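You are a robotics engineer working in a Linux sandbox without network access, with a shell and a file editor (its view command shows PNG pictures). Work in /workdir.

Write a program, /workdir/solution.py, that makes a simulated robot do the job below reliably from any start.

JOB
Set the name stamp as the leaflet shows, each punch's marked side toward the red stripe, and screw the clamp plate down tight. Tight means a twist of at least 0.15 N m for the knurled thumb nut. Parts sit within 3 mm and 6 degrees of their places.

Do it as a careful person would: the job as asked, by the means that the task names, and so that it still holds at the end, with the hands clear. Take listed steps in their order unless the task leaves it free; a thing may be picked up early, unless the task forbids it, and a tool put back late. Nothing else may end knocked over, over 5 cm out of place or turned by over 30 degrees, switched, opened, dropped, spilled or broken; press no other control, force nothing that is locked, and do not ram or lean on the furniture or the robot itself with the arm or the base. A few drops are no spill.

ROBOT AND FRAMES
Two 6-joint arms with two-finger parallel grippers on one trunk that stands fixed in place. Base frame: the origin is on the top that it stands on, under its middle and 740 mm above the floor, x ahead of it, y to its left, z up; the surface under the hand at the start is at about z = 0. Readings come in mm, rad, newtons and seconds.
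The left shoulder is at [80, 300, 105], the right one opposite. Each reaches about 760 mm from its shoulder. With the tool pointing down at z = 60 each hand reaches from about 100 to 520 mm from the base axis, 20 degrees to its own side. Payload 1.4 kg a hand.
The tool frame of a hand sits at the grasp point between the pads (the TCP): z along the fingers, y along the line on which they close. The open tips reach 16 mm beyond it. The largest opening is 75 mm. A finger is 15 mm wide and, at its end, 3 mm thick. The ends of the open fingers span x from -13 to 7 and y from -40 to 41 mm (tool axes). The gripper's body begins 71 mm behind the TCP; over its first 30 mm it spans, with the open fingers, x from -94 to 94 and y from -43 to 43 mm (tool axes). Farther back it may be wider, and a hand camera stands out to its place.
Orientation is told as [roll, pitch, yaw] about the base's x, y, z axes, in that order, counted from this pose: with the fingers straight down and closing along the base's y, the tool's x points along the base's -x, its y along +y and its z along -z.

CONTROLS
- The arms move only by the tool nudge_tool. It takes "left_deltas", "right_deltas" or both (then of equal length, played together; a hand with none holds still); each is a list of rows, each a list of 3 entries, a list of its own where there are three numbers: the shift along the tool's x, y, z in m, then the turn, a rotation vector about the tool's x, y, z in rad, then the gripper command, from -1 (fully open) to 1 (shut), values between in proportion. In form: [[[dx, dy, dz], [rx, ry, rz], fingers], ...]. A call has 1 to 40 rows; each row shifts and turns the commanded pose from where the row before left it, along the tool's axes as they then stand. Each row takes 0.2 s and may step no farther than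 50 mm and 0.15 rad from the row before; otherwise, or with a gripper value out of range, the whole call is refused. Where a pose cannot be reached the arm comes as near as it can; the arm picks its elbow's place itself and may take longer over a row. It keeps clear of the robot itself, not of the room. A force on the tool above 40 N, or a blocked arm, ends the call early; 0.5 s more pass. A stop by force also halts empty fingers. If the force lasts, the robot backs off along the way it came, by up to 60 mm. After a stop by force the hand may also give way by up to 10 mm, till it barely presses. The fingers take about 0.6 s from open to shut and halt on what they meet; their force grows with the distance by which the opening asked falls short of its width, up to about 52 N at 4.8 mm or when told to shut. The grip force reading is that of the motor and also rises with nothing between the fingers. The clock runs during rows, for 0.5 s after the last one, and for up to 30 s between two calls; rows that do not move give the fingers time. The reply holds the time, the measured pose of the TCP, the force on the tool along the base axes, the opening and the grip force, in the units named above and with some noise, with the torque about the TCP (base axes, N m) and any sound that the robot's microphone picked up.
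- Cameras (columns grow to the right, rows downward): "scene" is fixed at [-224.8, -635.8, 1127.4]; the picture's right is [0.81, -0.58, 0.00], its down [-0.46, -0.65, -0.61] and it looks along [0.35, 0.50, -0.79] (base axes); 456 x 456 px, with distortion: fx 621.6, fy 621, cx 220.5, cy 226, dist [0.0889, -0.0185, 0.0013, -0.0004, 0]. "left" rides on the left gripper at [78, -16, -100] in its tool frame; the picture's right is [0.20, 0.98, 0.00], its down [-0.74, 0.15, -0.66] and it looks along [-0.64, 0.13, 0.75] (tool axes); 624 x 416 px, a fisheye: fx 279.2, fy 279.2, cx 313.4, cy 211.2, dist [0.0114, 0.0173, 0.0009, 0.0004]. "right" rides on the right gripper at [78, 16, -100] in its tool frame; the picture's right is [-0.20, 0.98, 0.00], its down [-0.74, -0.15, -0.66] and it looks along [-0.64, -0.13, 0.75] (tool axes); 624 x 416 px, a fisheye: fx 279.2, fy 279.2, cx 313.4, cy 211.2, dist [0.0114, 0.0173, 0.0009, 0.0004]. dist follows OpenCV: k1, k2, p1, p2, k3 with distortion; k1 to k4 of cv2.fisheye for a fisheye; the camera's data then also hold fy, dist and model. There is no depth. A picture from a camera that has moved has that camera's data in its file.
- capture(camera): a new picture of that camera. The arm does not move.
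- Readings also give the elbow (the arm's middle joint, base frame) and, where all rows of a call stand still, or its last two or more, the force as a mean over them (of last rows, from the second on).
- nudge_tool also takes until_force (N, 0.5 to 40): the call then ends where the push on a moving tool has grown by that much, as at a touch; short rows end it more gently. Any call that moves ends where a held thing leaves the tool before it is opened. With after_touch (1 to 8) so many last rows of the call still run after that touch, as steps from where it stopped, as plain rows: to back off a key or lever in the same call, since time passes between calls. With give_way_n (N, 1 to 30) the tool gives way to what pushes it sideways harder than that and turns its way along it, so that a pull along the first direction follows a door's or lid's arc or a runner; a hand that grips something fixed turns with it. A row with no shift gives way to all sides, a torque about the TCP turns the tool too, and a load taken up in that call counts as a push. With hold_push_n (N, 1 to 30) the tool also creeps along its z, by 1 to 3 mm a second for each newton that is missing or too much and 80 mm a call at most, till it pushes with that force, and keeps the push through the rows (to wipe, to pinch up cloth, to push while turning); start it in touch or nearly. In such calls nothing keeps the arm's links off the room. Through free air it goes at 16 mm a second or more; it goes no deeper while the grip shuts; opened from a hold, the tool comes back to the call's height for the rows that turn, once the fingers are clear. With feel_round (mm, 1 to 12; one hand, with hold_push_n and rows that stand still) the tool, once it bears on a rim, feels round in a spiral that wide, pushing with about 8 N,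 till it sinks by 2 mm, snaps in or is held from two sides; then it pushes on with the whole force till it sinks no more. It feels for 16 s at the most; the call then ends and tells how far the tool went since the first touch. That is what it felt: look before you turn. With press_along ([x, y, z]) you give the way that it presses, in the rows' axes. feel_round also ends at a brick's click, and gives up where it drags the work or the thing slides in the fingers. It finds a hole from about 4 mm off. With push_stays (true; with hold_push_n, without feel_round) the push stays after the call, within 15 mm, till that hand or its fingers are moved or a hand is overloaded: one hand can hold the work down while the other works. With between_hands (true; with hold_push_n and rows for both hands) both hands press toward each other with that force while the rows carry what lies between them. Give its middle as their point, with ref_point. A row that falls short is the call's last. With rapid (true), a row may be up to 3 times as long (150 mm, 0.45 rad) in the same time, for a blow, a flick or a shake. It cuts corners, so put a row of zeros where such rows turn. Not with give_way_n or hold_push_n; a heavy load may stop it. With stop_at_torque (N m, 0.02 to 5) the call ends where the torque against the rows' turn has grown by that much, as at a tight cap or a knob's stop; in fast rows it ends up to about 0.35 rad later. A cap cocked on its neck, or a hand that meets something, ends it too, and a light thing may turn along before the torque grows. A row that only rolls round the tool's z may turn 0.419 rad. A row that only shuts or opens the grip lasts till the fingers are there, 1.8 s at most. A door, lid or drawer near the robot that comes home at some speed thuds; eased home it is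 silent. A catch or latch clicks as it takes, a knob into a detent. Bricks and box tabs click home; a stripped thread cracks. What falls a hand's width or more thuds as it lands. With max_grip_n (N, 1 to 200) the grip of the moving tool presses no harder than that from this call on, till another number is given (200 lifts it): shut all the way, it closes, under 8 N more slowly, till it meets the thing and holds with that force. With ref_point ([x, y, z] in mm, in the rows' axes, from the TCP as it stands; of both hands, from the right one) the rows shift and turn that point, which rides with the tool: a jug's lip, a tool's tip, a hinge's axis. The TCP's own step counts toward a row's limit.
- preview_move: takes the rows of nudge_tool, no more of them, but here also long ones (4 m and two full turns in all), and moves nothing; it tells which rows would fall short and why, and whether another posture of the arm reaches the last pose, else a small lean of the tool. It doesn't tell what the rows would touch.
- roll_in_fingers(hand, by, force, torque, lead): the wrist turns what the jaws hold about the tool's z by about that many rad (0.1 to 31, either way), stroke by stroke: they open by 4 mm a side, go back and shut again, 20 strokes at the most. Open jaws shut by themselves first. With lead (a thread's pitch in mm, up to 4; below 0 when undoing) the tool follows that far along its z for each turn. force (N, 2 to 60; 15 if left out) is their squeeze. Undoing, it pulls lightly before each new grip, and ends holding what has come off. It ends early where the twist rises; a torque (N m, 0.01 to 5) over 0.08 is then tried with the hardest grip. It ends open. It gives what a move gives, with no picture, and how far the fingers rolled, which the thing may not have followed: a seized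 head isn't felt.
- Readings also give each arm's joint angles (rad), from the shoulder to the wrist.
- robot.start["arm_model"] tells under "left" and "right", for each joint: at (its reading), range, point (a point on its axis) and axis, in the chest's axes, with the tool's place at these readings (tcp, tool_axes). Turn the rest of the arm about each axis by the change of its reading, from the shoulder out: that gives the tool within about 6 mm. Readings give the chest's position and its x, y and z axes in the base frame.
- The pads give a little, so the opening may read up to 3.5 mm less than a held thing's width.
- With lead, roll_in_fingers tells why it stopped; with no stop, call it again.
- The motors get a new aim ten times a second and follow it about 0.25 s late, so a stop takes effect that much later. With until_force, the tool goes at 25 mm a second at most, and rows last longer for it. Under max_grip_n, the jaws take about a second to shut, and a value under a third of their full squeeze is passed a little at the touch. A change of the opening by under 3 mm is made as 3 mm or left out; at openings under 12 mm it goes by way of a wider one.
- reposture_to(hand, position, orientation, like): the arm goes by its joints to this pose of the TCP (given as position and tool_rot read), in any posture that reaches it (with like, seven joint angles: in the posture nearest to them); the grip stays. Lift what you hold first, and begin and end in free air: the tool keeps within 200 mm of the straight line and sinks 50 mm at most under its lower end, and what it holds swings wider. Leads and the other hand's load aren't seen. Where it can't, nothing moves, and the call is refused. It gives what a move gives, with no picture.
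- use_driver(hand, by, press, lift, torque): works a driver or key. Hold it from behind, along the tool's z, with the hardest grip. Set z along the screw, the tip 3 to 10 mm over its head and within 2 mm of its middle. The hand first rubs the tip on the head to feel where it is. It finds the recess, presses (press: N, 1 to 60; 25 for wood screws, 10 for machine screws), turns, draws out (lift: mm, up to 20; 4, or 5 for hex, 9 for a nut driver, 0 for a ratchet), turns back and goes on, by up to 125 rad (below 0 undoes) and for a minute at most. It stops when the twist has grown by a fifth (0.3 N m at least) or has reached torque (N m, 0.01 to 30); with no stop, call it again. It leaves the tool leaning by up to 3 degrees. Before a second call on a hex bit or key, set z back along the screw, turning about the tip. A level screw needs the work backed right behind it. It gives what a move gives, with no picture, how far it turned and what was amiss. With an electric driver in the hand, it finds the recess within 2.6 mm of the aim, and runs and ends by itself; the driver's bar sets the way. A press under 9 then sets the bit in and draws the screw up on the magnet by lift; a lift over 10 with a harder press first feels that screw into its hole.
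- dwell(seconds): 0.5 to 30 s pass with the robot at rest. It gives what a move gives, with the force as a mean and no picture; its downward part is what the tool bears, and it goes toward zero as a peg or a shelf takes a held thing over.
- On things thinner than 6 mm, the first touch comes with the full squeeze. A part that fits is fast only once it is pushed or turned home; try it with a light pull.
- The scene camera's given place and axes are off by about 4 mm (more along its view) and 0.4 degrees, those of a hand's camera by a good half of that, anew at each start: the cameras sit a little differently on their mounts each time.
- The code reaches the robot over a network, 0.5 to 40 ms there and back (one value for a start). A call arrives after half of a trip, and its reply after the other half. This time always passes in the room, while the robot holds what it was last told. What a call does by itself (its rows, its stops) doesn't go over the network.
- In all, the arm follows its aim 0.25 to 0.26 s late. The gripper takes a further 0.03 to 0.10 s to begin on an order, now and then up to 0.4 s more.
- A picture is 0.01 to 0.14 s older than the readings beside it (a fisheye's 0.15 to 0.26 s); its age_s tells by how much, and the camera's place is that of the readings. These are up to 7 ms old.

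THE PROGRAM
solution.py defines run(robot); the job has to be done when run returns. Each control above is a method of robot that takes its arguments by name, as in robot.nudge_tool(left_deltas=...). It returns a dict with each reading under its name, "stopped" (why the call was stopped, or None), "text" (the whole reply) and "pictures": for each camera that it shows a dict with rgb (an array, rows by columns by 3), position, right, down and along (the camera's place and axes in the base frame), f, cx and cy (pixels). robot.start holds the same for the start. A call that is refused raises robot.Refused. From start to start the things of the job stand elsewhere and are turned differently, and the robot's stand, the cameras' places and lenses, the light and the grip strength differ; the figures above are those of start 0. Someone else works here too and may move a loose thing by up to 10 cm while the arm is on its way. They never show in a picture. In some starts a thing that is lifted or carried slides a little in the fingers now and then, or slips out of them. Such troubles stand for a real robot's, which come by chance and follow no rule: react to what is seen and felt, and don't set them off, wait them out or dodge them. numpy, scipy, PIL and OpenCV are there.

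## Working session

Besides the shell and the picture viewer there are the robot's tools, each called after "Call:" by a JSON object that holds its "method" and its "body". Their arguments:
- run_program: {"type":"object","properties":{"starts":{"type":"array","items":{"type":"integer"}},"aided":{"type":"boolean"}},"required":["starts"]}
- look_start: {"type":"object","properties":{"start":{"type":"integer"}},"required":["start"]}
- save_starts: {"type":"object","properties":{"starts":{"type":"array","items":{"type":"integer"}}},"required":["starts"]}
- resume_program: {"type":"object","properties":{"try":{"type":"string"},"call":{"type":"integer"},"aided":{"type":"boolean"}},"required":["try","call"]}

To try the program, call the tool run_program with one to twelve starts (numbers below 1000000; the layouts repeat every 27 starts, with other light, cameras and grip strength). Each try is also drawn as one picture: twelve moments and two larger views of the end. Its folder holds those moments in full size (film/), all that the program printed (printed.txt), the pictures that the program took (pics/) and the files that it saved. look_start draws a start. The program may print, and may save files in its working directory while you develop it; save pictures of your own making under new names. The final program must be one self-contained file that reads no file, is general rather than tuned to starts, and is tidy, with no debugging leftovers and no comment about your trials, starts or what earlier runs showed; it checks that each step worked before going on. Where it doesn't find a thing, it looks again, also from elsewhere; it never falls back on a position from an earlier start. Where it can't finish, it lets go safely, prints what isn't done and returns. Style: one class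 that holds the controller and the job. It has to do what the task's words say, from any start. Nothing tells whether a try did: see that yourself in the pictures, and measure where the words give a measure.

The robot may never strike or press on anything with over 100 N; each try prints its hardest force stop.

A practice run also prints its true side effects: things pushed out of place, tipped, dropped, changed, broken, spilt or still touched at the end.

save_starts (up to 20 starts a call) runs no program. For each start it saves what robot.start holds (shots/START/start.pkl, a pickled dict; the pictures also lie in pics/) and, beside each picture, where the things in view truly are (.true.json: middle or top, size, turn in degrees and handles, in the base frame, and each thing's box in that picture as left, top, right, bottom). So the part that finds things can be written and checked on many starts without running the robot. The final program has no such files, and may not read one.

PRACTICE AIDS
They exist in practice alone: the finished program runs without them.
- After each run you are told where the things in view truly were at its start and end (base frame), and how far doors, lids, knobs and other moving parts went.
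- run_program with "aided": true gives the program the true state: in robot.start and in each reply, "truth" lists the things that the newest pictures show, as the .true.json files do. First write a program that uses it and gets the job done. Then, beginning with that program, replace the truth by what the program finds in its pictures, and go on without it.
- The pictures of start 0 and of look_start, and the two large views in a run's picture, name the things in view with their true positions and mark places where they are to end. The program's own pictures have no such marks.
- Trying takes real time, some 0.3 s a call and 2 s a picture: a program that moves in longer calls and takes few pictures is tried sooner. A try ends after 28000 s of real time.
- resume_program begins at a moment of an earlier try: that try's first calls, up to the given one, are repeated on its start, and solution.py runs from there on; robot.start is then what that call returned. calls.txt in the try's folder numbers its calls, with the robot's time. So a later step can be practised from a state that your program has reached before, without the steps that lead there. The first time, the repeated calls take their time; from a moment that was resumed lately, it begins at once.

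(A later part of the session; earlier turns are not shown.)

```bash
cd /workdir && for r in 037_start205 039_start218 039_start223; do echo == $r; ls runs/$r; tail -4 runs/$r/calls.txt | cut -c1-260; cat runs/$r/printed.txt | tail -12 | cut -c1-200; done
```

```text
== 037_start205
calls.txt
film
film.png
pics
printed.txt
solution.py
609 1120.8 s nudge_tool
610 1126.4 s nudge_tool
611 1127.1 s reposture_to
612 1128.5 s nudge_tool
== 039_start218
calls.txt
film
film.png
pics
printed.txt
solution.py
635 1174.2 s nudge_tool
636 1179.8 s nudge_tool
637 1180.5 s reposture_to
638 1181.9 s nudge_tool
== 039_start223
calls.txt
film
film.png
pics
printed.txt
solution.py
579 1110.5 s nudge_tool
580 1115.7 s nudge_tool
581 1116.4 s reposture_to
582 1117.8 s nudge_tool
```

```bash
cd /workdir && sed -n 1,140p solution.py
```

```text
"""Sets the name stamp: the punches into the holder, the clamp plate on top, both nuts tight.

Lengths are in mm, angles in rad. Places are kept in the frame of the felt mat: its origin is on
the table under the mat's middle, x points away from the robot, y to the left and z up. The arms'
readings are too far off for this job, so every hand picture is matched to the edges of the mat,
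the holder and the plate, and that match keeps a model of each arm calibrated.
"""
import re
from contextlib import suppress
from functools import cache, partial
from types import SimpleNamespace

import cv2
import numpy as np
from numpy.linalg import inv, norm
from scipy import ndimage
from scipy.spatial.transform import Rotation
from scipy.special import expit

X, Y, Z = np.eye(3)

# The job. Each line: the x of its row on the holder, and its letters from right to left.
LINES = ((15, "DIVRASHA"), (-15, "BRASS"))
SEATS = [(row, index) for row, (_, letters) in enumerate(LINES) for index in range(len(letters))]
PITCH = 19.0
TIGHT, WRIST_FRICTION = 0.15, 0.18

# The station. Sizes come as half lengths in x and y.
MAT, MAT_TOP, FELT_BOTTOM = (159.3, 369.2), 9.2, 7.5
HOLDER, HOLDER_TOP, HOLDER_X = (31.2, 128.1), 27.5, 30.0
POCKET, POCKET_FLOOR, POCKET_DEPTH = (9.15, 7.6), 15.5, 12.0
STUD_Y, STUD_TOP = 112.0, 43.0
PLATE, PLATE_THICK, PLATE_X, REST_TOP = (28.22, 127.25), 6.0, -85.0, 19.4
SLOTS = ((15, (6.74, 75.15)), (-15, (6.74, 46.64)))
LEAFLET_HALF, LEAFLET_LEAN = 210.0, 0.53
NUT_RADIUS, NUT_HOLE, NUT_HIGH, THREAD, THREAD_START = 12.4, 3.6, 10.7, 1.25, 40.3

# A punch: the origin is under its foot and its marked side faces -y. Boxes: half x, half y, z, z.
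FOOT, SHANK = (7.3, 8.8, 0.0, 11.0), (7.5, 5.8, 11.0, 30.0)
FACE_Z, MARK_Z, GRIP_Z = 31.25, 20.0, 23.5
STROKES = {
    "A": [[(-4, -4.1), (0, 4.2), (4, -4.1)], [(-2.5, -1.65), (2.5, -1.65)]],
    "B": [[(-4.1, .2), (2.5, .1), (3.5, 2.8), (1.6, 4.2), (-4.1, 4.2), (-4.1, -4.2), (2, -4.2),
           (4.2, -2.9), (3.2, .5)]],
    "D": [[(-4.1, -4.2), (-4.1, 4.2), (.85, 4.2), (4.1, 2.2), (4.1, -2.2), (.85, -4.2),
           (-4.1, -4.2)]],
    "E": [[(4.1, 4.2), (-4.1, 4.2), (-4.1, -4.2), (4.1, -4.2)], [(-4.1, 0), (2.1, 0)]],
    "H": [[(-4.1, -4.2), (-4.1, 4.2)], [(4.1, -4.2), (4.1, 4.2)], [(-4.1, 0), (4.1, 0)]],
    "I": [[(0, -4.2), (0, 4.2)], [(-2.1, 4.2), (2.1, 4.2)], [(-2.1, -4.2), (2.1, -4.2)]],
    "K": [[(-4, -4.1), (-4, 4.1)], [(4, 4.1), (-3.9, -.9)], [(-1.2, .9), (4, -4.1)]],
    "L": [[(-4.1, 4.1), (-4.1, -4.2), (4, -4.2)]],
    "R": [[(-4.1, -4.1), (-4.1, 4.2), (2, 4.2), (4.2, 2.6), (3.1, -.1), (-4.1, -.5)],
          [(-.2, -.3), (3.9, -4.1)]],
    "S": [[(3.9, 3.1), (1.8, 4.3), (-2, 4.3), (-4.1, 2.8), (-3.6, .75), (3.6, -.75), (4.1, -2.8),
           (2, -4.3), (-1.8, -4.3), (-3.9, -3.1)]],
    "V": [[(-4, 4.2), (0, -4.1), (4, 4.2)]],
}
SYMMETRIC = "HIS"
# How well the edges of a thing have to match those of the pictures when it is first found.
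OUTLINE_MATCH = {"punch": 0.33, "nut": 0.48}
# How far the pictures have to agree on a thing's colour, and on how many cells of 2 mm at least.
COLOUR_MATCH = {"punch": (0.3, 12), "nut": (0.5, 30)}

# The steps by which the pose of a thing is varied where it may lie in any way.
FREELY = (2, 2, 2, 0.2, 0.2, 0.2)

# The channels that are made of each picture. PLAIN is low only for dark grey, as on the fingers.
LIGHT, GREEN, BLUE, PLAIN = range(4)

# An arm: the step to each joint and its axis, from the shoulder out, then the step to the TCP.
LINKS = ((0, 0, 105), (20, 0, 0), (0, 0, 264), (-60, 0, 245), (0, 0, 74.5), (0, 0, 0))
AXES = (Z, Y, Y, Y, X, Z)
TCP = np.array([44, 0, 165.8])
LOW = np.array([-2.58, -1.536, 0.035, -1.536, -1.536, -2.059])
HIGH = np.array([2.58, 2.059, 3.054, 1.536, 1.536, 2.059])
STIFFNESS = np.array([80, 80, 80, 10, 10, 10])
DOWN = np.diag([-1.0, 1, -1, 1])
PARKED = np.array([0.35, 0.0, 1.55, 1.35, 0, 0])

# Spread of an arm's calibration: base twist, joint zeros, sag, slack, tool twist, local twist.
ARM_SPREAD = np.array([15, 15, 8, .02, .025, .03] + [.03] * 6 + [0, .01, .01, .015, .015, 0]
                      + [.002] * 6 + [3, 3, 3, .01, .01, .01] + [.4, .4, .4, .002, .002, .002])
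ARM_SLACK = np.array([-.003, -.001, 0, -.002, -.003, -.004])
# How far a joint's aim has to lead it: friction, friction per load, offset, offset per load.
LEAD = np.array([[9, 0, 0, 0], [0, 19, 0, 2], [4, 14, 0, 2],
                 [14, 0, 0, 20], [14, 20, 0, 35], [14, 0, 0, 0]]) * 1e-3

# The hand in the tool frame, as cross-sections (z, x from, x to, y from, y to). A finger's y counts
# from its pad; the camera's is that of the left hand.
FINGER = ((16, -6, 7, 0, 2.5), (2, -18, 7.5, 0, 4.5), (-22, -38, 8.5, 0, 11),
          (-42, -60, 9.5, 0, 18), (-58, -94, 11, 0, 25), (-72, -94, 11, 0, 25))
PALM = ((-60, -94, 11, -47, 47), (-92, -94, 11, -47, 47))
WRIST = ((-92, -78, -10, -35, 35), (-205, -78, -10, -35, 35))
CAMERA = ((-93, 68, 96, -31, -1), (-105, 0, 96, -31, -1), (-135, -10, 85, -31, -1))
# Balls around the left hand, by which the robot keeps it off its own body: middle and radius.
BALLS = np.array([(-43, 0, -85, 69), (83, -20, -124, 15), (-23, 0, -42, 62)])
# The edges that a finger shows its camera: from, to, the side that is not finger.
FINGER_EDGES = (((7, 2, 14), (7.5, 4, 2), Y), ((7.5, 3.9, -2), (9, 11.2, -30), Y),
                ((6, .8, 14.8), (6, 2, 14.8), X + Z), ((5, .6, 16), (-5, .6, 16), -Y),
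                ((-9, .35, 12), (-36, 1.5, -20), -Y))

# The height map that keeps the hands off things: its half size, and how much its layers are grown.
RELIEF_SPAN = np.array([460, 720])
RELIEF_GROWTH = np.array([0, 2, 4, 7, 12])
# Hands and what they carry travel above this height, which nothing on the table reaches.
CEILING = 49.0

# Between which gaps the fingers hold each kind of thing, and how wide they open for it at least.
HOLD = {"punch": (8.5, 36), "nut": (20, 29), "plate": (52, 59)}
OPENING = {"punch": 27.0, "nut": 39.0, "plate": 75.0}
# The same for a thing that is taken askew out of a corner; the plate is taken through its slots.
ASKEW_OPENING = {"punch": 46.0, "nut": 46.0, "plate": 26.0}
# The sine of the angle by which the line between the fingers may slant at first.
SLANT = {"punch": 0.2, "nut": 0.2, "plate": 0.7}
# What it costs to put a thing down and grasp it anew, on the scale of StampSetter.effort.
REGRASP = 12.0
# How far the hand may lean, in degrees, while it turns a nut.
NUT_LEANS = np.array([0, 10])
# How a punch is turned about the leading corner of its foot as it enters its pocket.
TILT = np.radians([10, -12, 0])

def pose(shift=(0, 0, 0), turn=(0, 0, 0)):
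    """Rigid transforms from shifts and rotation vectors; leading axes broadcast."""
    shift, turn = np.broadcast_arrays(np.array(shift, float), np.array(turn, float))
    out = np.zeros(shift.shape[:-1] + (4, 4))
    out[..., :3, :3] = Rotation.from_rotvec(turn.reshape(-1, 3).copy()).as_matrix().reshape(
        shift.shape + (3,))
    out[..., :3, 3] = shift
    out[..., 3, 3] = 1
    return out

def turned(axis, angle):
    return pose(turn=np.multiply.outer(angle, axis))

def twisted(six):
    return pose(six[..., :3], six[..., 3:])

def twist(m):
    """Shift and rotation vector of rigid transforms, the reverse of twisted."""
    turn = Rotation.from_matrix(m[..., :3, :3].reshape(-1, 3, 3)).as_rotvec()
```

```bash
cd /workdir && grep -n "def " solution.py | cut -c1-140 | tail -70; tail -90 solution.py
```

```text
1170:    def find_leaflet(self):
1179:    def find_plate(self):
1200:    def outlooks(self, arm):
1216:    def sharpness(self, arm, cameras, points, normal):
1223:    def inspect(self, points, normal=Z, need=0.5):
1244:    def look_from(self, arm, links):
1257:    def calibrate(self, arm):
1269:    def note_letters(self, view):
1290:    def thing_at(self, kind, point):
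1294:    def forget(self, thing):
1297:    def strays(self, kind):
1308:    def close_views(self, point):
1313:    def examine(self, kind, point):
1335:    def look_over(self, middle, radius):
1341:    def note_strays(self, middle, radius):
1350:    def note_stance(self, views, punch):
1367:    def search(self, middle=np.zeros(2), radius=500):
1371:    def find_again(self, thing, radius):
1381:    def find_marked_side(self, punch):
1393:    def note_mark(self, view, punch):
1407:    def effort(self, arm, tools, kind="punch"):
1426:    def room_from_body(self, arm, tools, links):
1435:    def permitted(self, arm, tool):
1453:    def add_crowding(self, costs, relief, tools, outline):
1459:    def stopovers(self, thing, relief):
1483:    def plan(self, thing, finish):
1522:    def hover(self, arm, tool):
1529:    def miss(self, thing):
1534:    def lose(self, thing, why):
1538:    def least_opening(self, thing):
1541:    def opening_for(self, arm, thing, tool):
1549:    def pick(self, arm, thing, grasp):
1584:    def holds(self, arm, thing):
1588:    def check_grip(self, arm):
1592:    def lower_over(self, arm, start, goal, within):
1604:    def watch_plate(self, view, arm):
1614:    def release(self, arm, place, opening):
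1620:    def put(self, arm, place, doubtful=False):
1637:    def put_aside(self, arm):
1650:    def rescue(self, thing):
1676:    def loose(self, kind, letter=None):
1682:    def fetch(self, kind, letter, finish):
1706:    def empty_hands(self):
1716:    def move_away(self, thing):
1724:    def recover(self):
1744:    def survey(self):
1755:    def entry(self, seat, inset, height, tilt):
1761:    def seating_costs(self, seat, relief):
1773:    def set_punch(self, seat):
1784:    def insert(self, arm, seat, inset):
1789:        def at(inset, height, tilt):
1792:        def off():
1804:    def check_lines(self):
1816:    def lay_plate(self):
1823:        def at(height, shift=(0, 0)):
1826:        def higher_end(place):
1829:        def watch(view):
1854:    def stroke_of(self, arm, stud, grasp):
1863:    def stroke_costs(self, stud, leans):
1870:    def screw_nut(self, side):
1883:    def twirl(self, arm, grasp, start, heights, angles, step, **options):
1889:    def start_nut(self, arm, stud, side):
1910:    def tighten(self, arm, nut, stud, grasp):
1915:        def angle():
1950:    def bears_twist(self, arm, grasp, start, height, first):
1961:    def open_steps(self):
1971:    def attempt(self, task, *actions):
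1981:    def clear_hands(self):
1985:    def work(self):
1999:def run(robot):
        """Runs a nut down stroke by stroke, then makes sure of the twist that it bears."""
        start, span = self.stroke_of(arm, stud, grasp)
        bottom, snug = HOLDER_TOP + PLATE_THICK, False

        def angle():
            return (1 - heading(inv(start) @ self.tool(arm) @ inv(grasp))) % (2 * np.pi) - 1

        arm.opening = OPENING["nut"]
        around = start @ pose(nut.pose[2, 3] * Z) @ grasp
        self.hover(arm, around)
        self.descend(arm, self.above(arm, around), within=2.0)
        if self.descend(arm, around, within=1.5):
            raise RuntimeError("the fingers do not get down around the nut")
        for _ in range(int(70 / span)):
            height, first = nut.pose[2, 3], 0.2 * span * snug
            self.twirl(arm, grasp, start, (height, height), (angle(), first), 0.4, rapid=True)
            around = start @ pose(height * Z, -first * Z) @ grasp
            self.settle(arm, around, 1.2, lever=0)
            if norm((self.tool(arm) - around)[:3, 3]) > 5:
                raise RuntimeError("the fingers do not stay around the nut")
            self.grip(arm, 0)
            if abs(arm.gap - 2 * NUT_RADIUS) > 3.5:
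                self.grip(arm, OPENING["nut"])
                self.lose(nut, "is not on its stud")
            try:
                if snug and self.bears_twist(arm, grasp, start, height, first):
                    return
                snug = False
                self.twirl(arm, grasp, start, (height, height - span * THREAD / (2 * np.pi)),
                           (angle(), span), 0.3, rapid=True, stop_at_torque=0.25)
            except RuntimeError as trouble:
                snug = True
            finally:
                nut.pose[2, 3] = max(height - (angle() - first) * THREAD / (2 * np.pi), bottom)
                self.grip(arm, OPENING["nut"])
            if arm.astray:
                self.resync(arm)
        raise RuntimeError("the nut does not get tight")

    def bears_twist(self, arm, grasp, start, height, first):
        """Turns on slowly. Tells whether the nut resists with more than the twist that is asked
        for and the wrist's friction together."""
        borne = 0.0
        for angle in first + np.arange(0, 0.6, 0.1):
            self.twirl(arm, grasp, start, (height, height), (angle, angle + 0.1), 0.03)
            borne = max(borne, arm.reply[arm.name + "_wrist_torque"][2] - WRIST_FRICTION)
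            if borne > TIGHT + 0.1:
                break
        return borne > TIGHT

    def open_steps(self):
        """What is left to do, in its order: the words for each step, and its function."""
        taken = [thing.seat for thing in self.things]
        steps = [] if self.surveyed else [("the survey of the table", self.survey)]
        steps += [(f"punch {index + 1} of line {row + 1}", partial(self.set_punch, (row, index)))
                  for row, index in SEATS if (row, index) not in taken]
        steps += [] if self.plate.seat else [("the clamp plate", self.lay_plate)]
        return steps + [(f"the {arm.name} nut", partial(self.screw_nut, arm.side))
                        for arm in self.arms if arm.side not in self.tight]

    def attempt(self, task, *actions):
        """Does a step of the job. Tells whether it went without trouble."""
        try:
            for action in actions:
                action()
        except (RuntimeError, self.robot.Refused) as trouble:
            print(f"Trouble with {task}: {trouble}.")
            return False
        return True

    def clear_hands(self):
        for arm in sorted(self.arms, key=lambda arm: arm.parked):
            self.park(arm)

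    def work(self):
        for arm in self.arms:
            self.mount_camera(arm)
        for _ in range(70):
            if not self.open_steps() or self.troubles > 7:
                break
            task, step = self.open_steps()[0]
            self.troubles = 0 if self.attempt(task, self.recover, step) else self.troubles + 1
        for _ in range(4):
            if self.attempt("clearing the hands", self.empty_hands, self.clear_hands):
                break
        if self.open_steps():
            print("Not done: " + ", ".join(task for task, _ in self.open_steps()) + ".")

def run(robot):
    StampSetter(robot).work()
```

View /workdir/runs/039_start218/film.png

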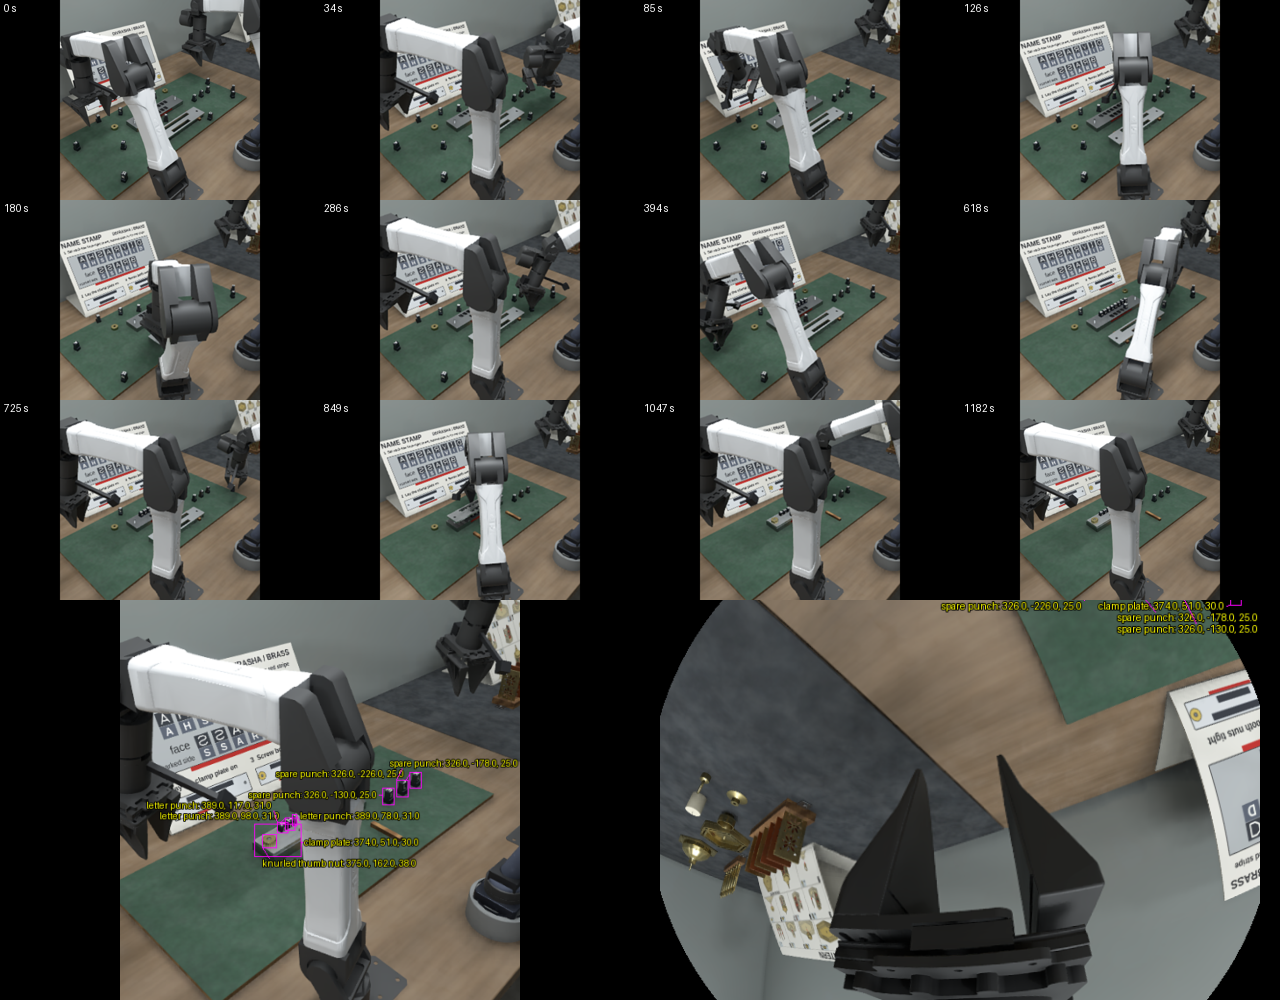

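```bash
cd /workdir && grep -n -A22 "def park" solution.py; grep -n -B2 -A10 "reposture_to" solution.py | head -60; ls runs/039_start218/film; ls runs/039_start218/pics | tail -4
```

```text
1129:    def parking(self, arm):
1130-        return PARKED * (arm.side, 1, 1, 1, 1, 1)
1131-
1132:    def park(self, arm):
1133-        arm.parked = any(self.arc(arm, self.parking(arm), leeway=np.inf) for _ in range(3))
1134-        if not arm.parked:
1135-            raise RuntimeError(f"the {arm.name} arm does not get out of the way")
1136-
1137-    # Finding things
1138-
1139-    def find_station(self):
1140-        """Finds the mat in the scene camera, which tells roughly where the robot stands."""
1141-        picture = self.robot.capture(camera="scene")["pictures"]["scene"]
1142-        view = self.new_view(picture, camera_pose(picture))
1143-        points = plane(np.arange(-100, 800, 4), np.arange(-800, 800, 4), MAT_TOP)
1144-        green = view.channels[GREEN] - np.percentile(view.channels[GREEN], 94) + 25
1145-        green = np.clip(sample(green, project(view, points)), -15, 15)
1146-        patches = [(2, 0, 0, *MAT), (-1, 0, 0, *np.add(MAT, 40)), (-2, HOLDER_X, 0, *HOLDER),
1147-                   (-2, PLATE_X, 0, *PLATE)]
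1148-        mat = best_place(points, green, patches, np.radians(np.arange(-20, 20.1, 1)))
1149-        self.base = inv(mat @ pose(-MAT_TOP * Z))
1150-
1151-    def top_view(self, points, images):
1152-        """The mean of one image for each view of this search, at the points that they show."""
1153-        total, count = 0, 0.3
1154-        for view, image in zip(self.views, images):
535-                -arm.side * roll]
536-        with suppress(self.robot.Refused):
537:            self.read(arm, self.robot.reposture_to(
538-                hand=arm.name, position=tool[:3, 3].tolist(), like=[float(v) for v in like],
539-                orientation=Rotation.from_matrix((tool @ DOWN)[:3, :3]).as_euler("xyz").tolist()))
540-            arm.astray = False
541-
542-    def grip(self, arm, opening):
543-        arm.opening = float(np.clip(opening, 0, 75))
544-        self.send(arm, [arm.aim] * 2)
545-
546-    # What stands where
547-
00_0s.png
01_34s.png
02_85s.png
03_126s.png
04_180s.png
05_286s.png
06_394s.png
07_618s.png
08_725s.png
09_849s.png
10_1047s.png
11_1182s.png
617_right.json
617_right.png
631_right.json
631_right.png
```

```bash
cd /workdir && cat > dev/peek.py <<'EOF'
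def run(robot):
    robot.reposture_to(hand="right", position=[290, -160, 220], orientation=[0, 0, 0.3])
    reply = robot.capture(camera="right")
    for thing in reply.get("truth", []):
        print(thing)
EOF
cp dev/peek.py solution.py
```

```text
(no output)
```

Call:
{"method": "resume_program", "body": {"try": "039_start218", "call": 638, "aided": true}}

```text
start 218: the program crashed; ended at 1182 s after 1 calls; force stops 0; side effects: none; picture: runs/041_start218/film.png
truly, at the start (base frame, mm): letter punch middle [204.0, -73.0, 25.0], turned 13.0 degrees; letter punch middle [314.0, 264.0, 25.0], turned -55.0 degrees; letter punch middle [494.0, 241.0, 25.0], turned 166.0 degrees; letter punch middle [227.0, -270.0, 25.0], turned 56.0 degrees; letter punch middle [460.0, -23.0, 25.0], turned -34.0 degrees; letter punch middle [371.0, -288.0, 25.0], turned 97.0 degrees; letter punch middle [420.0, 375.0, 25.0], turned 105.0 degrees; letter punch middle [437.0, 87.0, 25.0], turned -53.0 degrees; letter punch middle [210.0, 344.0, 25.0], turned -158.0 degrees; letter punch middle [316.0, 56.0, 25.0], turned 135.0 degrees; letter punch middle [254.0, -316.0, 25.0], turned 120.0 degrees; letter punch middle [472.0, 152.0, 25.0], turned -139.0 degrees; clamp plate middle [260.0, 50.0, 22.0], turned -90.0 degrees; knurled thumb nut middle [419.0, 222.0, 14.0], turned 158.0 degrees; knurled thumb nut middle [464.0, -95.0, 14.0], turned -18.0 degrees; spare punch middle [326.0, -226.0, 25.0], turned -85.0 degrees
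truly, at the end (base frame, mm): letter punch middle [389.0, 2.0, 31.0], turned -90.0 degrees; letter punch middle [389.0, 41.0, 31.0], turned -90.0 degrees; letter punch middle [389.0, 78.0, 31.0], turned -90.0 degrees; letter punch middle [389.0, 98.0, 31.0], turned -90.0 degrees; letter punch middle [389.0, 59.0, 31.0], turned -90.0 degrees; letter punch middle [359.0, 12.0, 31.0], turned -90.0 degrees; letter punch middle [359.0, 31.0, 31.0], turned -90.0 degrees; letter punch middle [389.0, 117.0, 31.0], turned -90.0 degrees; letter punch middle [359.0, 88.0, 31.0], turned -90.0 degrees; clamp plate middle [374.0, 51.0, 30.0], turned -90.0 degrees; knurled thumb nut middle [375.0, 162.0, 38.0], turned 147.0 degrees; knurled thumb nut middle [375.0, -62.0, 38.0], turned -14.0 degrees; spare punch middle [326.0, -226.0, 25.0], turned -85.0 degrees; spare punch middle [326.0, -178.0, 25.0], turned -93.0 degrees; spare punch middle [326.0, -130.0, 25.0], turned -84.0 degrees; stamp holder middle [375.0, 50.0, 26.0], turned -90.0 degrees
Traceback (most recent call last):
  File "solution.py", line 2, in run
    robot.reposture_to(hand="right", position=[290, -160, 220], orientation=[0, 0, 0.3])
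    ~~~~~~~~~~~~~~~~~~^^^^^^^^^^^^^^^^^^^^^^^^^^^^^^^^^^^^^^^^^^^^^^^^^^^^^^^^^^^^^^^^^^
Refused: it found no way there; nothing moved
```

```bash
cd /workdir && cat > dev/peek.py <<'EOF'
def run(robot):
    def show(reply):
        for thing in reply.get("truth", []):
            if "nut" in str(thing) or "plate" in str(thing):
                print(thing)
    for camera in ("scene", "right", "left"):
        show(robot.capture(camera=camera))
EOF
cp dev/peek.py solution.py
```

```text
(no output)
```

Call:
{"method": "resume_program", "body": {"try": "039_start223", "call": 582, "aided": true}}

```text
start 223: the program ran to its end; ended at 1118 s after 3 calls; force stops 0; side effects: none; picture: runs/042_start223/film.png
truly, at the start (base frame, mm): letter punch middle [149.0, -125.0, 25.0], turned 90.0 degrees; letter punch middle [398.0, 219.0, 25.0], turned -132.0 degrees; letter punch middle [196.0, 186.0, 25.0], turned -180.0 degrees; letter punch middle [449.0, 121.0, 25.0], turned -110.0 degrees; letter punch middle [121.0, 113.0, 16.0], turned -53.0 degrees; letter punch middle [353.0, 226.0, 25.0], turned -74.0 degrees; letter punch middle [358.0, -328.0, 25.0], turned 24.0 degrees; letter punch middle [351.0, 292.0, 25.0], turned 74.0 degrees; letter punch middle [357.0, -204.0, 25.0], turned 112.0 degrees; letter punch middle [155.0, 169.0, 25.0], turned 48.0 degrees; letter punch middle [355.0, 160.0, 25.0], turned 8.0 degrees; letter punch middle [181.0, -225.0, 25.0], turned 106.0 degrees; letter punch middle [435.0, -230.0, 25.0], turned -56.0 degrees; clamp plate middle [210.0, 0.0, 22.0], turned -90.0 degrees; knurled thumb nut middle [403.0, 123.0, 14.0], turned -81.0 degrees; knurled thumb nut middle [389.0, -126.0, 14.0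], turned 56.0 degrees
truly, at the end (base frame, mm): letter punch middle [340.0, -66.0, 31.0], turned -90.0 degrees; letter punch middle [340.0, -47.0, 31.0], turned -90.0 degrees; letter punch middle [340.0, -28.0, 31.0], turned -90.0 degrees; letter punch middle [340.0, -9.0, 31.0], turned -90.0 degrees; letter punch middle [340.0, 10.0, 31.0], turned -90.0 degrees; letter punch middle [341.0, 29.0, 31.0], turned -90.0 degrees; letter punch middle [341.0, 48.0, 31.0], turned -90.0 degrees; letter punch middle [311.0, 1.0, 31.0], turned -90.0 degrees; letter punch middle [310.0, -37.0, 31.0], turned -90.0 degrees; letter punch middle [310.0, -18.0, 31.0], turned -90.0 degrees; letter punch middle [341.0, 67.0, 31.0], turned -90.0 degrees; letter punch middle [311.0, 39.0, 31.0], turned -90.0 degrees; letter punch middle [310.0, 20.0, 31.0], turned -90.0 degrees; clamp plate middle [326.0, 2.0, 30.0], turned -90.0 degrees; knurled thumb nut middle [326.0, 113.0, 38.0], turned -84.0 degrees; spare punch middle [276.0, -276.0, 25.0], turned -85.0 degrees
{'name': 'clamp plate', 'centre': [326.0, 2.0, 30.0], 'size': [254.0, 56.0, 6.0], 'yaw': -90.0, 'tilt': 0, 'foot_top_z': [27.0, 33.0]}
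{'name': 'knurled thumb nut', 'centre': [326.0, 113.0, 38.0], 'size': [26.0, 26.0, 10.0], 'yaw': -84.0, 'tilt': 0, 'foot_top_z': [33.0, 43.0]}
{'name': 'knurled thumb nut', 'centre': [325.0, -111.0, 38.0], 'size': [26.0, 26.0, 10.0], 'yaw': -110.0, 'tilt': 0, 'foot_top_z': [33.0, 43.0]}
{'name': 'clamp plate', 'centre': [326.0, 2.0, 30.0], 'size': [254.0, 56.0, 6.0], 'yaw': -90.0, 'tilt': 0, 'foot_top_z': [27.0, 33.0]}
{'name': 'knurled thumb nut', 'centre': [326.0, 113.0, 38.0], 'size': [26.0, 26.0, 10.0], 'yaw': -84.0, 'tilt': 0, 'foot_top_z': [33.0, 43.0]}
{'name': 'clamp plate', 'centre': [326.0, 2.0, 30.0], 'size': [254.0, 56.0, 6.0], 'yaw': -90.0, 'tilt': 0, 'foot_top_z': [27.0, 33.0]}
{'name': 'knurled thumb nut', 'centre': [326.0, 113.0, 38.0], 'size': [26.0, 26.0, 10.0], 'yaw': -84.0, 'tilt': 0, 'foot_top_z': [33.0, 43.0]}
```

Call:
{"method": "resume_program", "body": {"try": "037_start205", "call": 612, "aided": true}}

```text
start 205: the program ran to its end; ended at 1129 s after 3 calls; force stops 0; side effects: none; picture: runs/043_start205/film.png
truly, at the start (base frame, mm): letter punch middle [233.0, -216.0, 25.0], turned -122.0 degrees; letter punch middle [315.0, 195.0, 25.0], turned -152.0 degrees; letter punch middle [170.0, 299.0, 16.0], turned 118.0 degrees; letter punch middle [460.0, 190.0, 25.0], turned 32.0 degrees; letter punch middle [173.0, 99.0, 16.0], turned -89.0 degrees; letter punch middle [464.0, 86.0, 25.0], turned -1.0 degrees; letter punch middle [467.0, -282.0, 25.0], turned 167.0 degrees; letter punch middle [378.0, 293.0, 25.0], turned 145.0 degrees; letter punch middle [449.0, -32.0, 25.0], turned -14.0 degrees; letter punch middle [211.0, 337.0, 25.0], turned 96.0 degrees; letter punch middle [466.0, 121.0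, 25.0], turned 114.0 degrees; letter punch middle [167.0, 61.0, 16.0], turned -4.0 degrees; letter punch middle [498.0, 20.0, 25.0], turned 71.0 degrees; clamp plate middle [260.0, 50.0, 22.0], turned -90.0 degrees; knurled thumb nut middle [421.0, 239.0, 14.0], turned 7.0 degrees; knurled thumb nut middle [489.0, -150.0, 14.0], turned -3.0 degrees
truly, at the end (base frame, mm): letter punch middle [390.0, 3.0, 31.0], turned -89.0 degrees; letter punch middle [390.0, 22.0, 31.0], turned -89.0 degrees; letter punch middle [390.0, 41.0, 31.0], turned -90.0 degrees; letter punch middle [389.0, 60.0, 31.0], turned -90.0 degrees; letter punch middle [390.0, 79.0, 31.0], turned -91.0 degrees; letter punch middle [389.0, 98.0, 31.0], turned -89.0 degrees; letter punch middle [390.0, 117.0, 31.0], turned -90.0 degrees; letter punch middle [360.0, 12.0, 31.0], turned -90.0 degrees; letter punch middle [360.0, 31.0, 31.0], turned -90.0 degrees; letter punch middle [359.0, 50.0, 31.0], turned -89.0 degrees; letter punch middle [360.0, 69.0, 31.0], turned -89.0 degrees; letter punch middle [359.0, 88.0, 31.0], turned -89.0 degrees; clamp plate middle [374.0, 51.0, 30.0], turned -90.0 degrees; knurled thumb nut middle [375.0, 162.0, 38.0], turned -11.0 degrees; spare punch middle [326.0, -226.0, 25.0], turned -85.0 degrees; spare punch middle [326.0, -178.0, 25.0], turned -93.0 degrees
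{'name': 'clamp plate', 'centre': [374.0, 51.0, 30.0], 'size': [254.0, 56.0, 6.0], 'yaw': -90.0, 'tilt': 0, 'foot_top_z': [27.0, 33.0]}
{'name': 'knurled thumb nut', 'centre': [375.0, 162.0, 38.0], 'size': [26.0, 26.0, 10.0], 'yaw': -11.0, 'tilt': 0, 'foot_top_z': [33.0, 43.0]}
{'name': 'knurled thumb nut', 'centre': [375.0, -62.0, 38.0], 'size': [26.0, 26.0, 10.0], 'yaw': -148.0, 'tilt': 0, 'foot_top_z': [33.0, 43.0]}
{'name': 'clamp plate', 'centre': [374.0, 51.0, 30.0], 'size': [254.0, 56.0, 6.0], 'yaw': -90.0, 'tilt': 0, 'foot_top_z': [27.0, 33.0]}
{'name': 'knurled thumb nut', 'centre': [375.0, 162.0, 38.0], 'size': [26.0, 26.0, 10.0], 'yaw': -11.0, 'tilt': 0, 'foot_top_z': [33.0, 43.0]}
{'name': 'knurled thumb nut', 'centre': [375.0, -62.0, 38.0], 'size': [26.0, 26.0, 10.0], 'yaw': -148.0, 'tilt': 0, 'foot_top_z': [33.0, 43.0]}
{'name': 'clamp plate', 'centre': [374.0, 51.0, 30.0], 'size': [254.0, 56.0, 6.0], 'yaw': -90.0, 'tilt': 0, 'foot_top_z': [27.0, 33.0]}
{'name': 'knurled thumb nut', 'centre': [375.0, 162.0, 38.0], 'size': [26.0, 26.0, 10.0], 'yaw': -11.0, 'tilt': 0, 'foot_top_z': [33.0, 43.0]}
```

```bash
cd /workdir && cp dev/final_037.py solution.py && cmp solution.py runs/039_start226/solution.py && echo "identical to the tested file"; sed -n 1,60p dev/proof.py
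```

```text
identical to the tested file
import sys,glob,json; sys.path.insert(0,'/workdir/dev')
import numpy as np,cv2,cam
from PIL import Image
def load(f):
    p=json.load(open(f[:-4]+'.json')); p['rgb']=np.array(Image.open(f).convert('RGB')); return p
tiles=[]
for a in sys.argv[2:]:
    s,x,y=map(int,a.split(','))
    d=glob.glob('/workdir/runs/%s_start%d'%(sys.argv[1],s))[0]
    fs=sorted(glob.glob(d+'/pics/*.png'),key=lambda f:int(f.split('/')[-1].split('_')[0]))
    ps=[load(f) for f in fs[-22:] if 'scene' not in f]
    def worth(p):
        M=cam.campose(p); P=np.array([[x+15,y-75,47],[x+15,y+75,47],[x-15,y,47]]); uv=cam.proj(p,M,P)
        ok=(uv>15).all()&(uv<(609,400)).all(); sight=M[:3,3]-P; dist=np.linalg.norm(sight,axis=1)
        return ok*(sight[:,2]/dist**2).min()
    best=sorted(ps,key=worth)[::-1][:1]+[ps[-1]]
    for p in best:
        im=cam.ortho(p,cam.campose(p),45,x-55,x+55,y-145,y+145,1.6); im=(255*(im/255.)**.75).astype(np.uint8)
        cv2.putText(im,str(s),(3,14),0,.5,(255,255,0),1); tiles.append(im)
cam.save('a',cam.grid(tiles,4))
```

Call:
{"method": "run_program", "body": {"starts": [227,228,229]}}

```text
start 227: the program ran to its end; ended at 1506 s after 771 calls; force stops 0; side effects: none; picture: runs/044_start227/film.png
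truly, at the start (base frame, mm): letter punch middle [145.0, -215.0, 8.0], turned -103.0 degrees; letter punch middle [336.0, 217.0, 25.0], turned 15.0 degrees; letter punch middle [206.0, 91.0, 25.0], turned 153.0 degrees; letter punch middle [341.0, 252.0, 25.0], turned 168.0 degrees; letter punch middle [188.0, -145.0, 25.0], turned 146.0 degrees; letter punch middle [437.0, -1.0, 25.0], turned -106.0 degrees; letter punch middle [431.0, -269.0, 25.0], turned -179.0 degrees; letter punch middle [348.0, 407.0, 25.0], turned -115.0 degrees; letter punch middle [453.0, -83.0, 25.0], turned 175.0 degrees; letter punch middle [262.0, 384.0, 25.0], turned -19.0 degrees; letter punch middle [452.0, 67.0, 25.0], turned 74.0 degrees; letter punch middle [232.0, -286.0, 25.0], turned -135.0 degrees; letter punch middle [498.0, 110.0, 25.0], turned 9.0 degrees; clamp plate middle [260.0, 50.0, 22.0], turned -90.0 degrees; knurled thumb nut middle [501.0, 51.0, 14.0], turned 52.0 degrees; knurled thumb nut middle [486.0, -19.0, 14.0], turned 7.0 degrees
truly, at the end (base frame, mm): letter punch middle [390.0, -16.0, 31.0], turned -90.0 degrees; letter punch middle [390.0, 3.0, 31.0], turned -90.0 degrees; letter punch middle [390.0, 21.0, 31.0], turned -90.0 degrees; letter punch middle [360.0, 31.0, 31.0], turned -90.0 degrees; letter punch middle [390.0, 59.0, 31.0], turned -90.0 degrees; letter punch middle [360.0, 69.0, 31.0], turned -90.0 degrees; letter punch middle [390.0, 97.0, 31.0], turned -90.0 degrees; letter punch middle [390.0, 116.0, 31.0], turned -90.0 degrees; letter punch middle [360.0, 12.0, 31.0], turned -90.0 degrees; letter punch middle [390.0, 40.0, 31.0], turned -90.0 degrees; letter punch middle [360.0, 50.0, 31.0], turned -90.0 degrees; letter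 punch middle [360.0, 88.0, 31.0], turned -90.0 degrees; letter punch middle [390.0, 78.0, 31.0], turned -90.0 degrees; clamp plate middle [375.0, 50.0, 30.0], turned -90.0 degrees; knurled thumb nut middle [375.0, 162.0, 38.0], turned -157.0 degrees; knurled thumb nut middle [375.0, -62.0, 38.0], turned 0.0 degrees
Trouble with punch 1 of line 1: stopped in row 7 (left hand): the held thing left the tool; the commanded pose is now the measured one.
Trouble with punch 1 of line 1: stopped in row 6 (right hand): the held thing left the tool; the commanded pose is now the measured one.

start 228: the program ran to its end; ended at 1519 s after 795 calls; force stops 0; side effects: none; picture: runs/044_start228/film.png
truly, at the start (base frame, mm): letter punch middle [143.0, -161.0, 25.0], turned -23.0 degrees; letter punch middle [261.0, 16.0, 25.0], turned -29.0 degrees; letter punch middle [115.0, 24.0, 16.0], turned -31.0 degrees; letter punch middle [390.0, 270.0, 25.0], turned 34.0 degrees; letter punch middle [152.0, -198.0, 25.0], turned -75.0 degrees; letter punch middle [385.0, -5.0, 25.0], turned 28.0 degrees; letter punch middle [350.0, -292.0, 25.0], turned 14.0 degrees; letter punch middle [443.0, 285.0, 25.0], turned 137.0 degrees; letter punch middle [314.0, -164.0, 25.0], turned 7.0 degrees; letter punch middle [149.0, 92.0, 25.0], turned -126.0 degrees; letter punch middle [435.0, 158.0, 25.0], turned 90.0 degrees; letter punch middle [232.0, -285.0, 25.0], turned 32.0 degrees; letter punch middle [398.0, 70.0, 25.0], turned -30.0 degrees; clamp plate middle [210.0, 50.0, 22.0], turned -90.0 degrees; knurled thumb nut middle [402.0, 219.0, 14.0], turned -79.0 degrees; knurled thumb nut middle [426.0, -23.0, 14.0], turned 173.0 degrees
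truly, at the end (base frame, mm): letter punch middle [340.0, 21.0, 31.0], turned -90.0 degrees; letter punch middle [310.0, 31.0, 31.0], turned -90.0 degrees; letter punch middle [340.0, 60.0, 31.0], turned -91.0 degrees; letter punch middle [310.0, 69.0, 31.0], turned -90.0 degrees; letter punch middle [340.0, 98.0, 31.0], turned -90.0 degrees; letter punch middle [310.0, 50.0, 31.0], turned -90.0 degrees; letter punch middle [310.0, 13.0, 31.0], turned -90.0 degrees; letter punch middle [340.0, 41.0, 31.0], turned -90.0 degrees; letter punch middle [340.0, 117.0, 31.0], turned -90.0 degrees; letter punch middle [310.0, 88.0, 31.0], turned -90.0 degrees; letter punch middle [340.0, 79.0, 31.0], turned -90.0 degrees; clamp plate middle [325.0, 50.0, 30.0], turned -90.0 degrees; knurled thumb nut middle [325.0, 162.0, 38.0], turned -103.0 degrees; spare punch middle [276.0, -226.0, 25.0], turned -85.0 degrees; spare punch middle [276.0, -178.0, 25.0], turned -93.0 degrees; stamp holder middle [325.0, 50.0, 26.0], turned -90.0 degrees
Trouble with punch 3 of line 1: stopped in row 8 (right hand): the held thing left the tool; the commanded pose is now the measured one.
Trouble with the clamp plate: the plate does not lie on the holder.
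Trouble with the clamp plate: the plate is not found.
Trouble with the clamp plate: the plate was missed by the fingers.
Trouble with the clamp plate: the plate is not found.
Trouble with the clamp plate: the plate is not found.
Trouble with the clamp plate: the plate is not found.

start 229: the program ran to its end; ended at 1137 s after 598 calls; force stops 0; side effects: none; picture: runs/044_start229/film.png
truly, at the start (base frame, mm): letter punch middle [237.0, -168.0, 25.0], turned 51.0 degrees; letter punch middle [256.0, 148.0, 25.0], turned -82.0 degrees; letter punch middle [140.0, 109.0, 25.0], turned 144.0 degrees; letter punch middle [395.0, 115.0, 25.0], turned -152.0 degrees; letter punch middle [113.0, 40.0, 16.0], turned -57.0 degrees; letter punch middle [384.0, 186.0, 25.0], turned -31.0 degrees; letter punch middle [405.0, -297.0, 25.0], turned -56.0 degrees; letter punch middle [269.0, 290.0, 25.0], turned -150.0 degrees; letter punch middle [424.0, -70.0, 25.0], turned 129.0 degrees; letter punch middle [167.0, 211.0, 25.0], turned -157.0 degrees; letter punch middle [451.0, 124.0, 25.0], turned -102.0 degrees; letter punch middle [105.0, -30.0, 8.0], turned -97.0 degrees; letter punch middle [378.0, -25.0, 25.0], turned 177.0 degrees; clamp plate middle [210.0, 0.0, 22.0], turned -90.0 degrees; knurled thumb nut middle [450.0, 52.0, 14.0], turned 10.0 degrees; knurled thumb nut middle [439.0, -228.0, 14.0], turned -101.0 degrees
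truly, at the end (base frame, mm): letter punch middle [340.0, -28.0, 31.0], turned -90.0 degrees; letter punch middle [340.0, -9.0, 31.0], turned -90.0 degrees; letter punch middle [340.0, 10.0, 31.0], turned -89.0 degrees; letter punch middle [310.0, 19.0, 31.0], turned -90.0 degrees; letter punch middle [340.0, 48.0, 31.0], turned -90.0 degrees; letter punch middle [310.0, 1.0, 31.0], turned -90.0 degrees; letter punch middle [310.0, -37.0, 31.0], turned -90.0 degrees; letter punch middle [310.0, -18.0, 31.0], turned -89.0 degrees; letter punch middle [340.0, 67.0, 31.0], turned -91.0 degrees; letter punch middle [310.0, 39.0, 31.0], turned -90.0 degrees; letter punch middle [340.0, 29.0, 31.0], turned -90.0 degrees; clamp plate middle [325.0, 1.0, 30.0], turned -90.0 degrees; knurled thumb nut middle [325.0, 112.0, 38.0], turned -12.0 degrees; knurled thumb nut middle [325.0, -112.0, 38.0], turned 115.0 degrees; spare punch middle [276.0, -276.0, 25.0], turned -85.0 degrees; spare punch middle [276.0, -228.0, 25.0], turned -93.0 degrees
```

View /workdir/runs/044_start228/film.png

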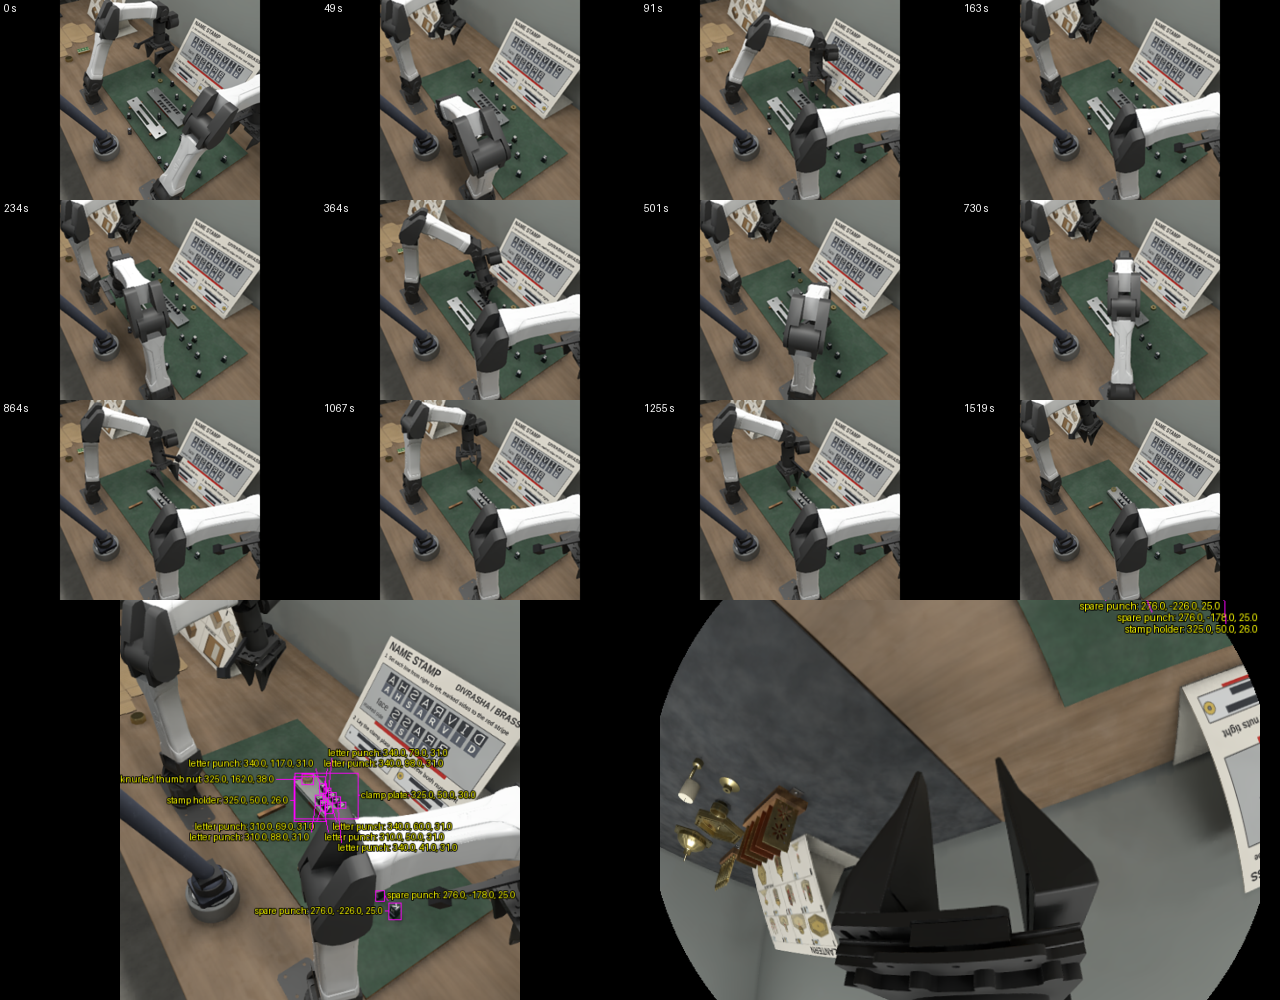

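```bash
cd /workdir && python3 dev/proof.py 044 227,375,50 228,325,50 229,325,0; grep -n "def save" -A5 dev/cam.py; cat runs/044_start228/printed.txt; grep -n -A40 "def lay_plate" solution.py; grep -n -A22 "def find_plate" solution.py; grep -n -A22 "def recover" solution.py
```

```text
22:def save(n,im,s=1): cv2.imwrite('/workdir/v/'+n+'.png',cv2.resize(np.ascontiguousarray(im),None,fx=s,fy=s,interpolation=cv2.INTER_CUBIC)[:,:,::-1])
23-def grid(ims,n):
24-    ims=list(ims)+[np.zeros_like(ims[0])]*(-len(ims)%n)
25-    return np.vstack([np.hstack(ims[i:i+n]) for i in range(0,len(ims),n)])
Trouble with punch 3 of line 1: stopped in row 8 (right hand): the held thing left the tool; the commanded pose is now the measured one.
Trouble with the clamp plate: the plate does not lie on the holder.
Trouble with the clamp plate: the plate is not found.
Trouble with the clamp plate: the plate was missed by the fingers.
Trouble with the clamp plate: the plate is not found.
Trouble with the clamp plate: the plate is not found.
Trouble with the clamp plate: the plate is not found.
1816:    def lay_plate(self):
1817-        self.check_lines()
1818-        plate, goal, grasps = self.plate, self.holder @ pose(HOLDER_TOP * Z), self.grasps["plate"]
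1819-        unsuited = np.where((grasps.leans >= 15) & (grasps.drawbacks == 0), 0, np.inf)
1820-        finish = np.array([self.effort(arm, goal @ grasps.poses) + unsuited for arm in self.arms])
1821-        arm = self.fetch("plate", None, lambda relief: finish)
1822-
1823-        def at(height, shift=(0, 0)):
1824-            return pose((*shift, height)) @ goal @ inv(plate.grasp)
1825-
1826-        def higher_end(place):
1827-            return moved(inv(goal) @ place, [-STUD_Y * Y, STUD_Y * Y])[:, 2].max()
1828-
1829-        def watch(view):
1830-            if not self.watch_plate(view, arm):
1831-                raise RuntimeError("the plate is not seen in the fingers")
1832-            return higher_end(plate.pose)
1833-
1834-        watch(self.look(arm))
1835-        for _ in range(5):
1836-            watch(self.hover(arm, at(0)))
1837-            self.descend(arm, at(23), within=0.6, lever=STUD_Y)
1838-            self.glide(arm, at(15), step=1.5, free=False)
1839-            circling = [at(15 - turn / 3, 2 * np.array([np.cos(turn), np.sin(turn)]))
1840-                        for turn in np.linspace(0, 6 * np.pi, 30)]
1841-            self.drive(arm, self.links_for(arm, np.array(circling), margin=0), free=False)
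1842-            if watch(self.look(arm)) < 13.5:
1843-                self.glide(arm, at(1), step=2, free=False, push=(0, 0, -2))
1844-                if watch(self.look(arm)) < 10:
1845-                    break
1846-        else:
1847-            raise RuntimeError("the plate does not go over the punches and studs")
1848-        self.release(arm, goal, 75)
1849-        place, match = self.fit_plate([self.look(arm)], goal, (0.5, 0.5, 4, 0.02, 0.03, 0.005))
1850-        if match < 0.5 or higher_end(place) > 8:
1851-            self.lose(plate, "does not lie on the holder")
1852-        plate.seat, self.plate_is_landmark = "holder", True
1853-
1854-    def stroke_of(self, arm, stud, grasp):
1855-        """The stud's pose turned to where an arm's clockwise stroke begins, and its angle."""
1856-        starts = stud @ turned(Z, -0.05 * np.arange(126))
1179:    def find_plate(self):
1180-        """Finds the plate as a long grey patch, or else where it was last, or on the holder."""
1181-        self.look_over(self.plate.pose[:3, 3], 260)
1182-        points = plane(np.arange(-260, 261, 3), np.arange(-460, 461, 3), REST_TOP)
1183-        open_ground = (abs(points - self.holder[:3, 3])[..., :2] > np.add(HOLDER, 8)).any(-1)
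1184-        grey = self.colourless(points) * open_ground * self.before_leaflet(points)
1185-        patch = best_place(points, grey, [(2, 0, 0, *PLATE), (-1, 0, 0, *np.add(PLATE, 20))],
1186-                           np.radians(range(-90, 90, 2)))
1187-        lies = grid((MAT_TOP, REST_TOP, 30, 45), (0, np.pi), (-0.35, 0, 0.35))
1188-        for rough in (patch, self.plate.pose, self.holder):
1189-            views, fits = self.close_views(rough[:3, 3]), []
1190-            for height, turn, tilt in lies:
1191-                place = pose((*rough[:2, 3], height), (heading(rough) + turn) * Z) @ turned(Y, tilt)
1192-                place, _ = self.fit_plate(views, place, (6, 6, 6, 0.15, 0.08, 0.05), (18, 10, 5))
1193-                fits.append(self.fit_plate(views, place, (2, 2, 2, 0.05, 0.02, 0.02), (5, 3, 2)))
1194-            place, match = max(fits, key=lambda fit: fit[1])
1195-            if match > 0.65:
1196-                self.plate.pose, self.plate.askew = place, False
1197-                return
1198-        raise RuntimeError("the plate is not found")
1199-
1200-    def outlooks(self, arm):
1201-        """Many safe poses from which an arm can look around: their link angles, and the share of
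1724:    def recover(self):
1725-        """Empties the hands, looks for what has gone missing, and clears holder and plate."""
1726-        for arm in self.arms:
1727-            arm.barred = []
1728-        self.empty_hands()
1729-        while self.lost:
1730-            thing = self.lost[-1]
1731-            self.find_again(thing, 125)
1732-            self.lost = [other for other in self.lost if other is not thing]
1733-        if self.surveyed and self.troubles % 3 == 2 and not self.plate.seat:
1734-            self.search(self.holder[:3, 3], HOLDER[1])
1735-        if not self.plate.seat and self.plate.pose[2, 3] > REST_TOP + 3:
1736-            self.move_away(self.plate)
1737-        for thing in self.things:
1738-            on_metal = thing.pose[2, 3] > 12 and self.ground(middle_of(thing)) > MAT_TOP + 1
1739-            if on_metal and not thing.seat:
1740-                self.move_away(thing)
1741-
1742-    # The job
1743-
1744-    def survey(self):
1745-        for arm in self.arms:
1746-            self.park(arm)
```

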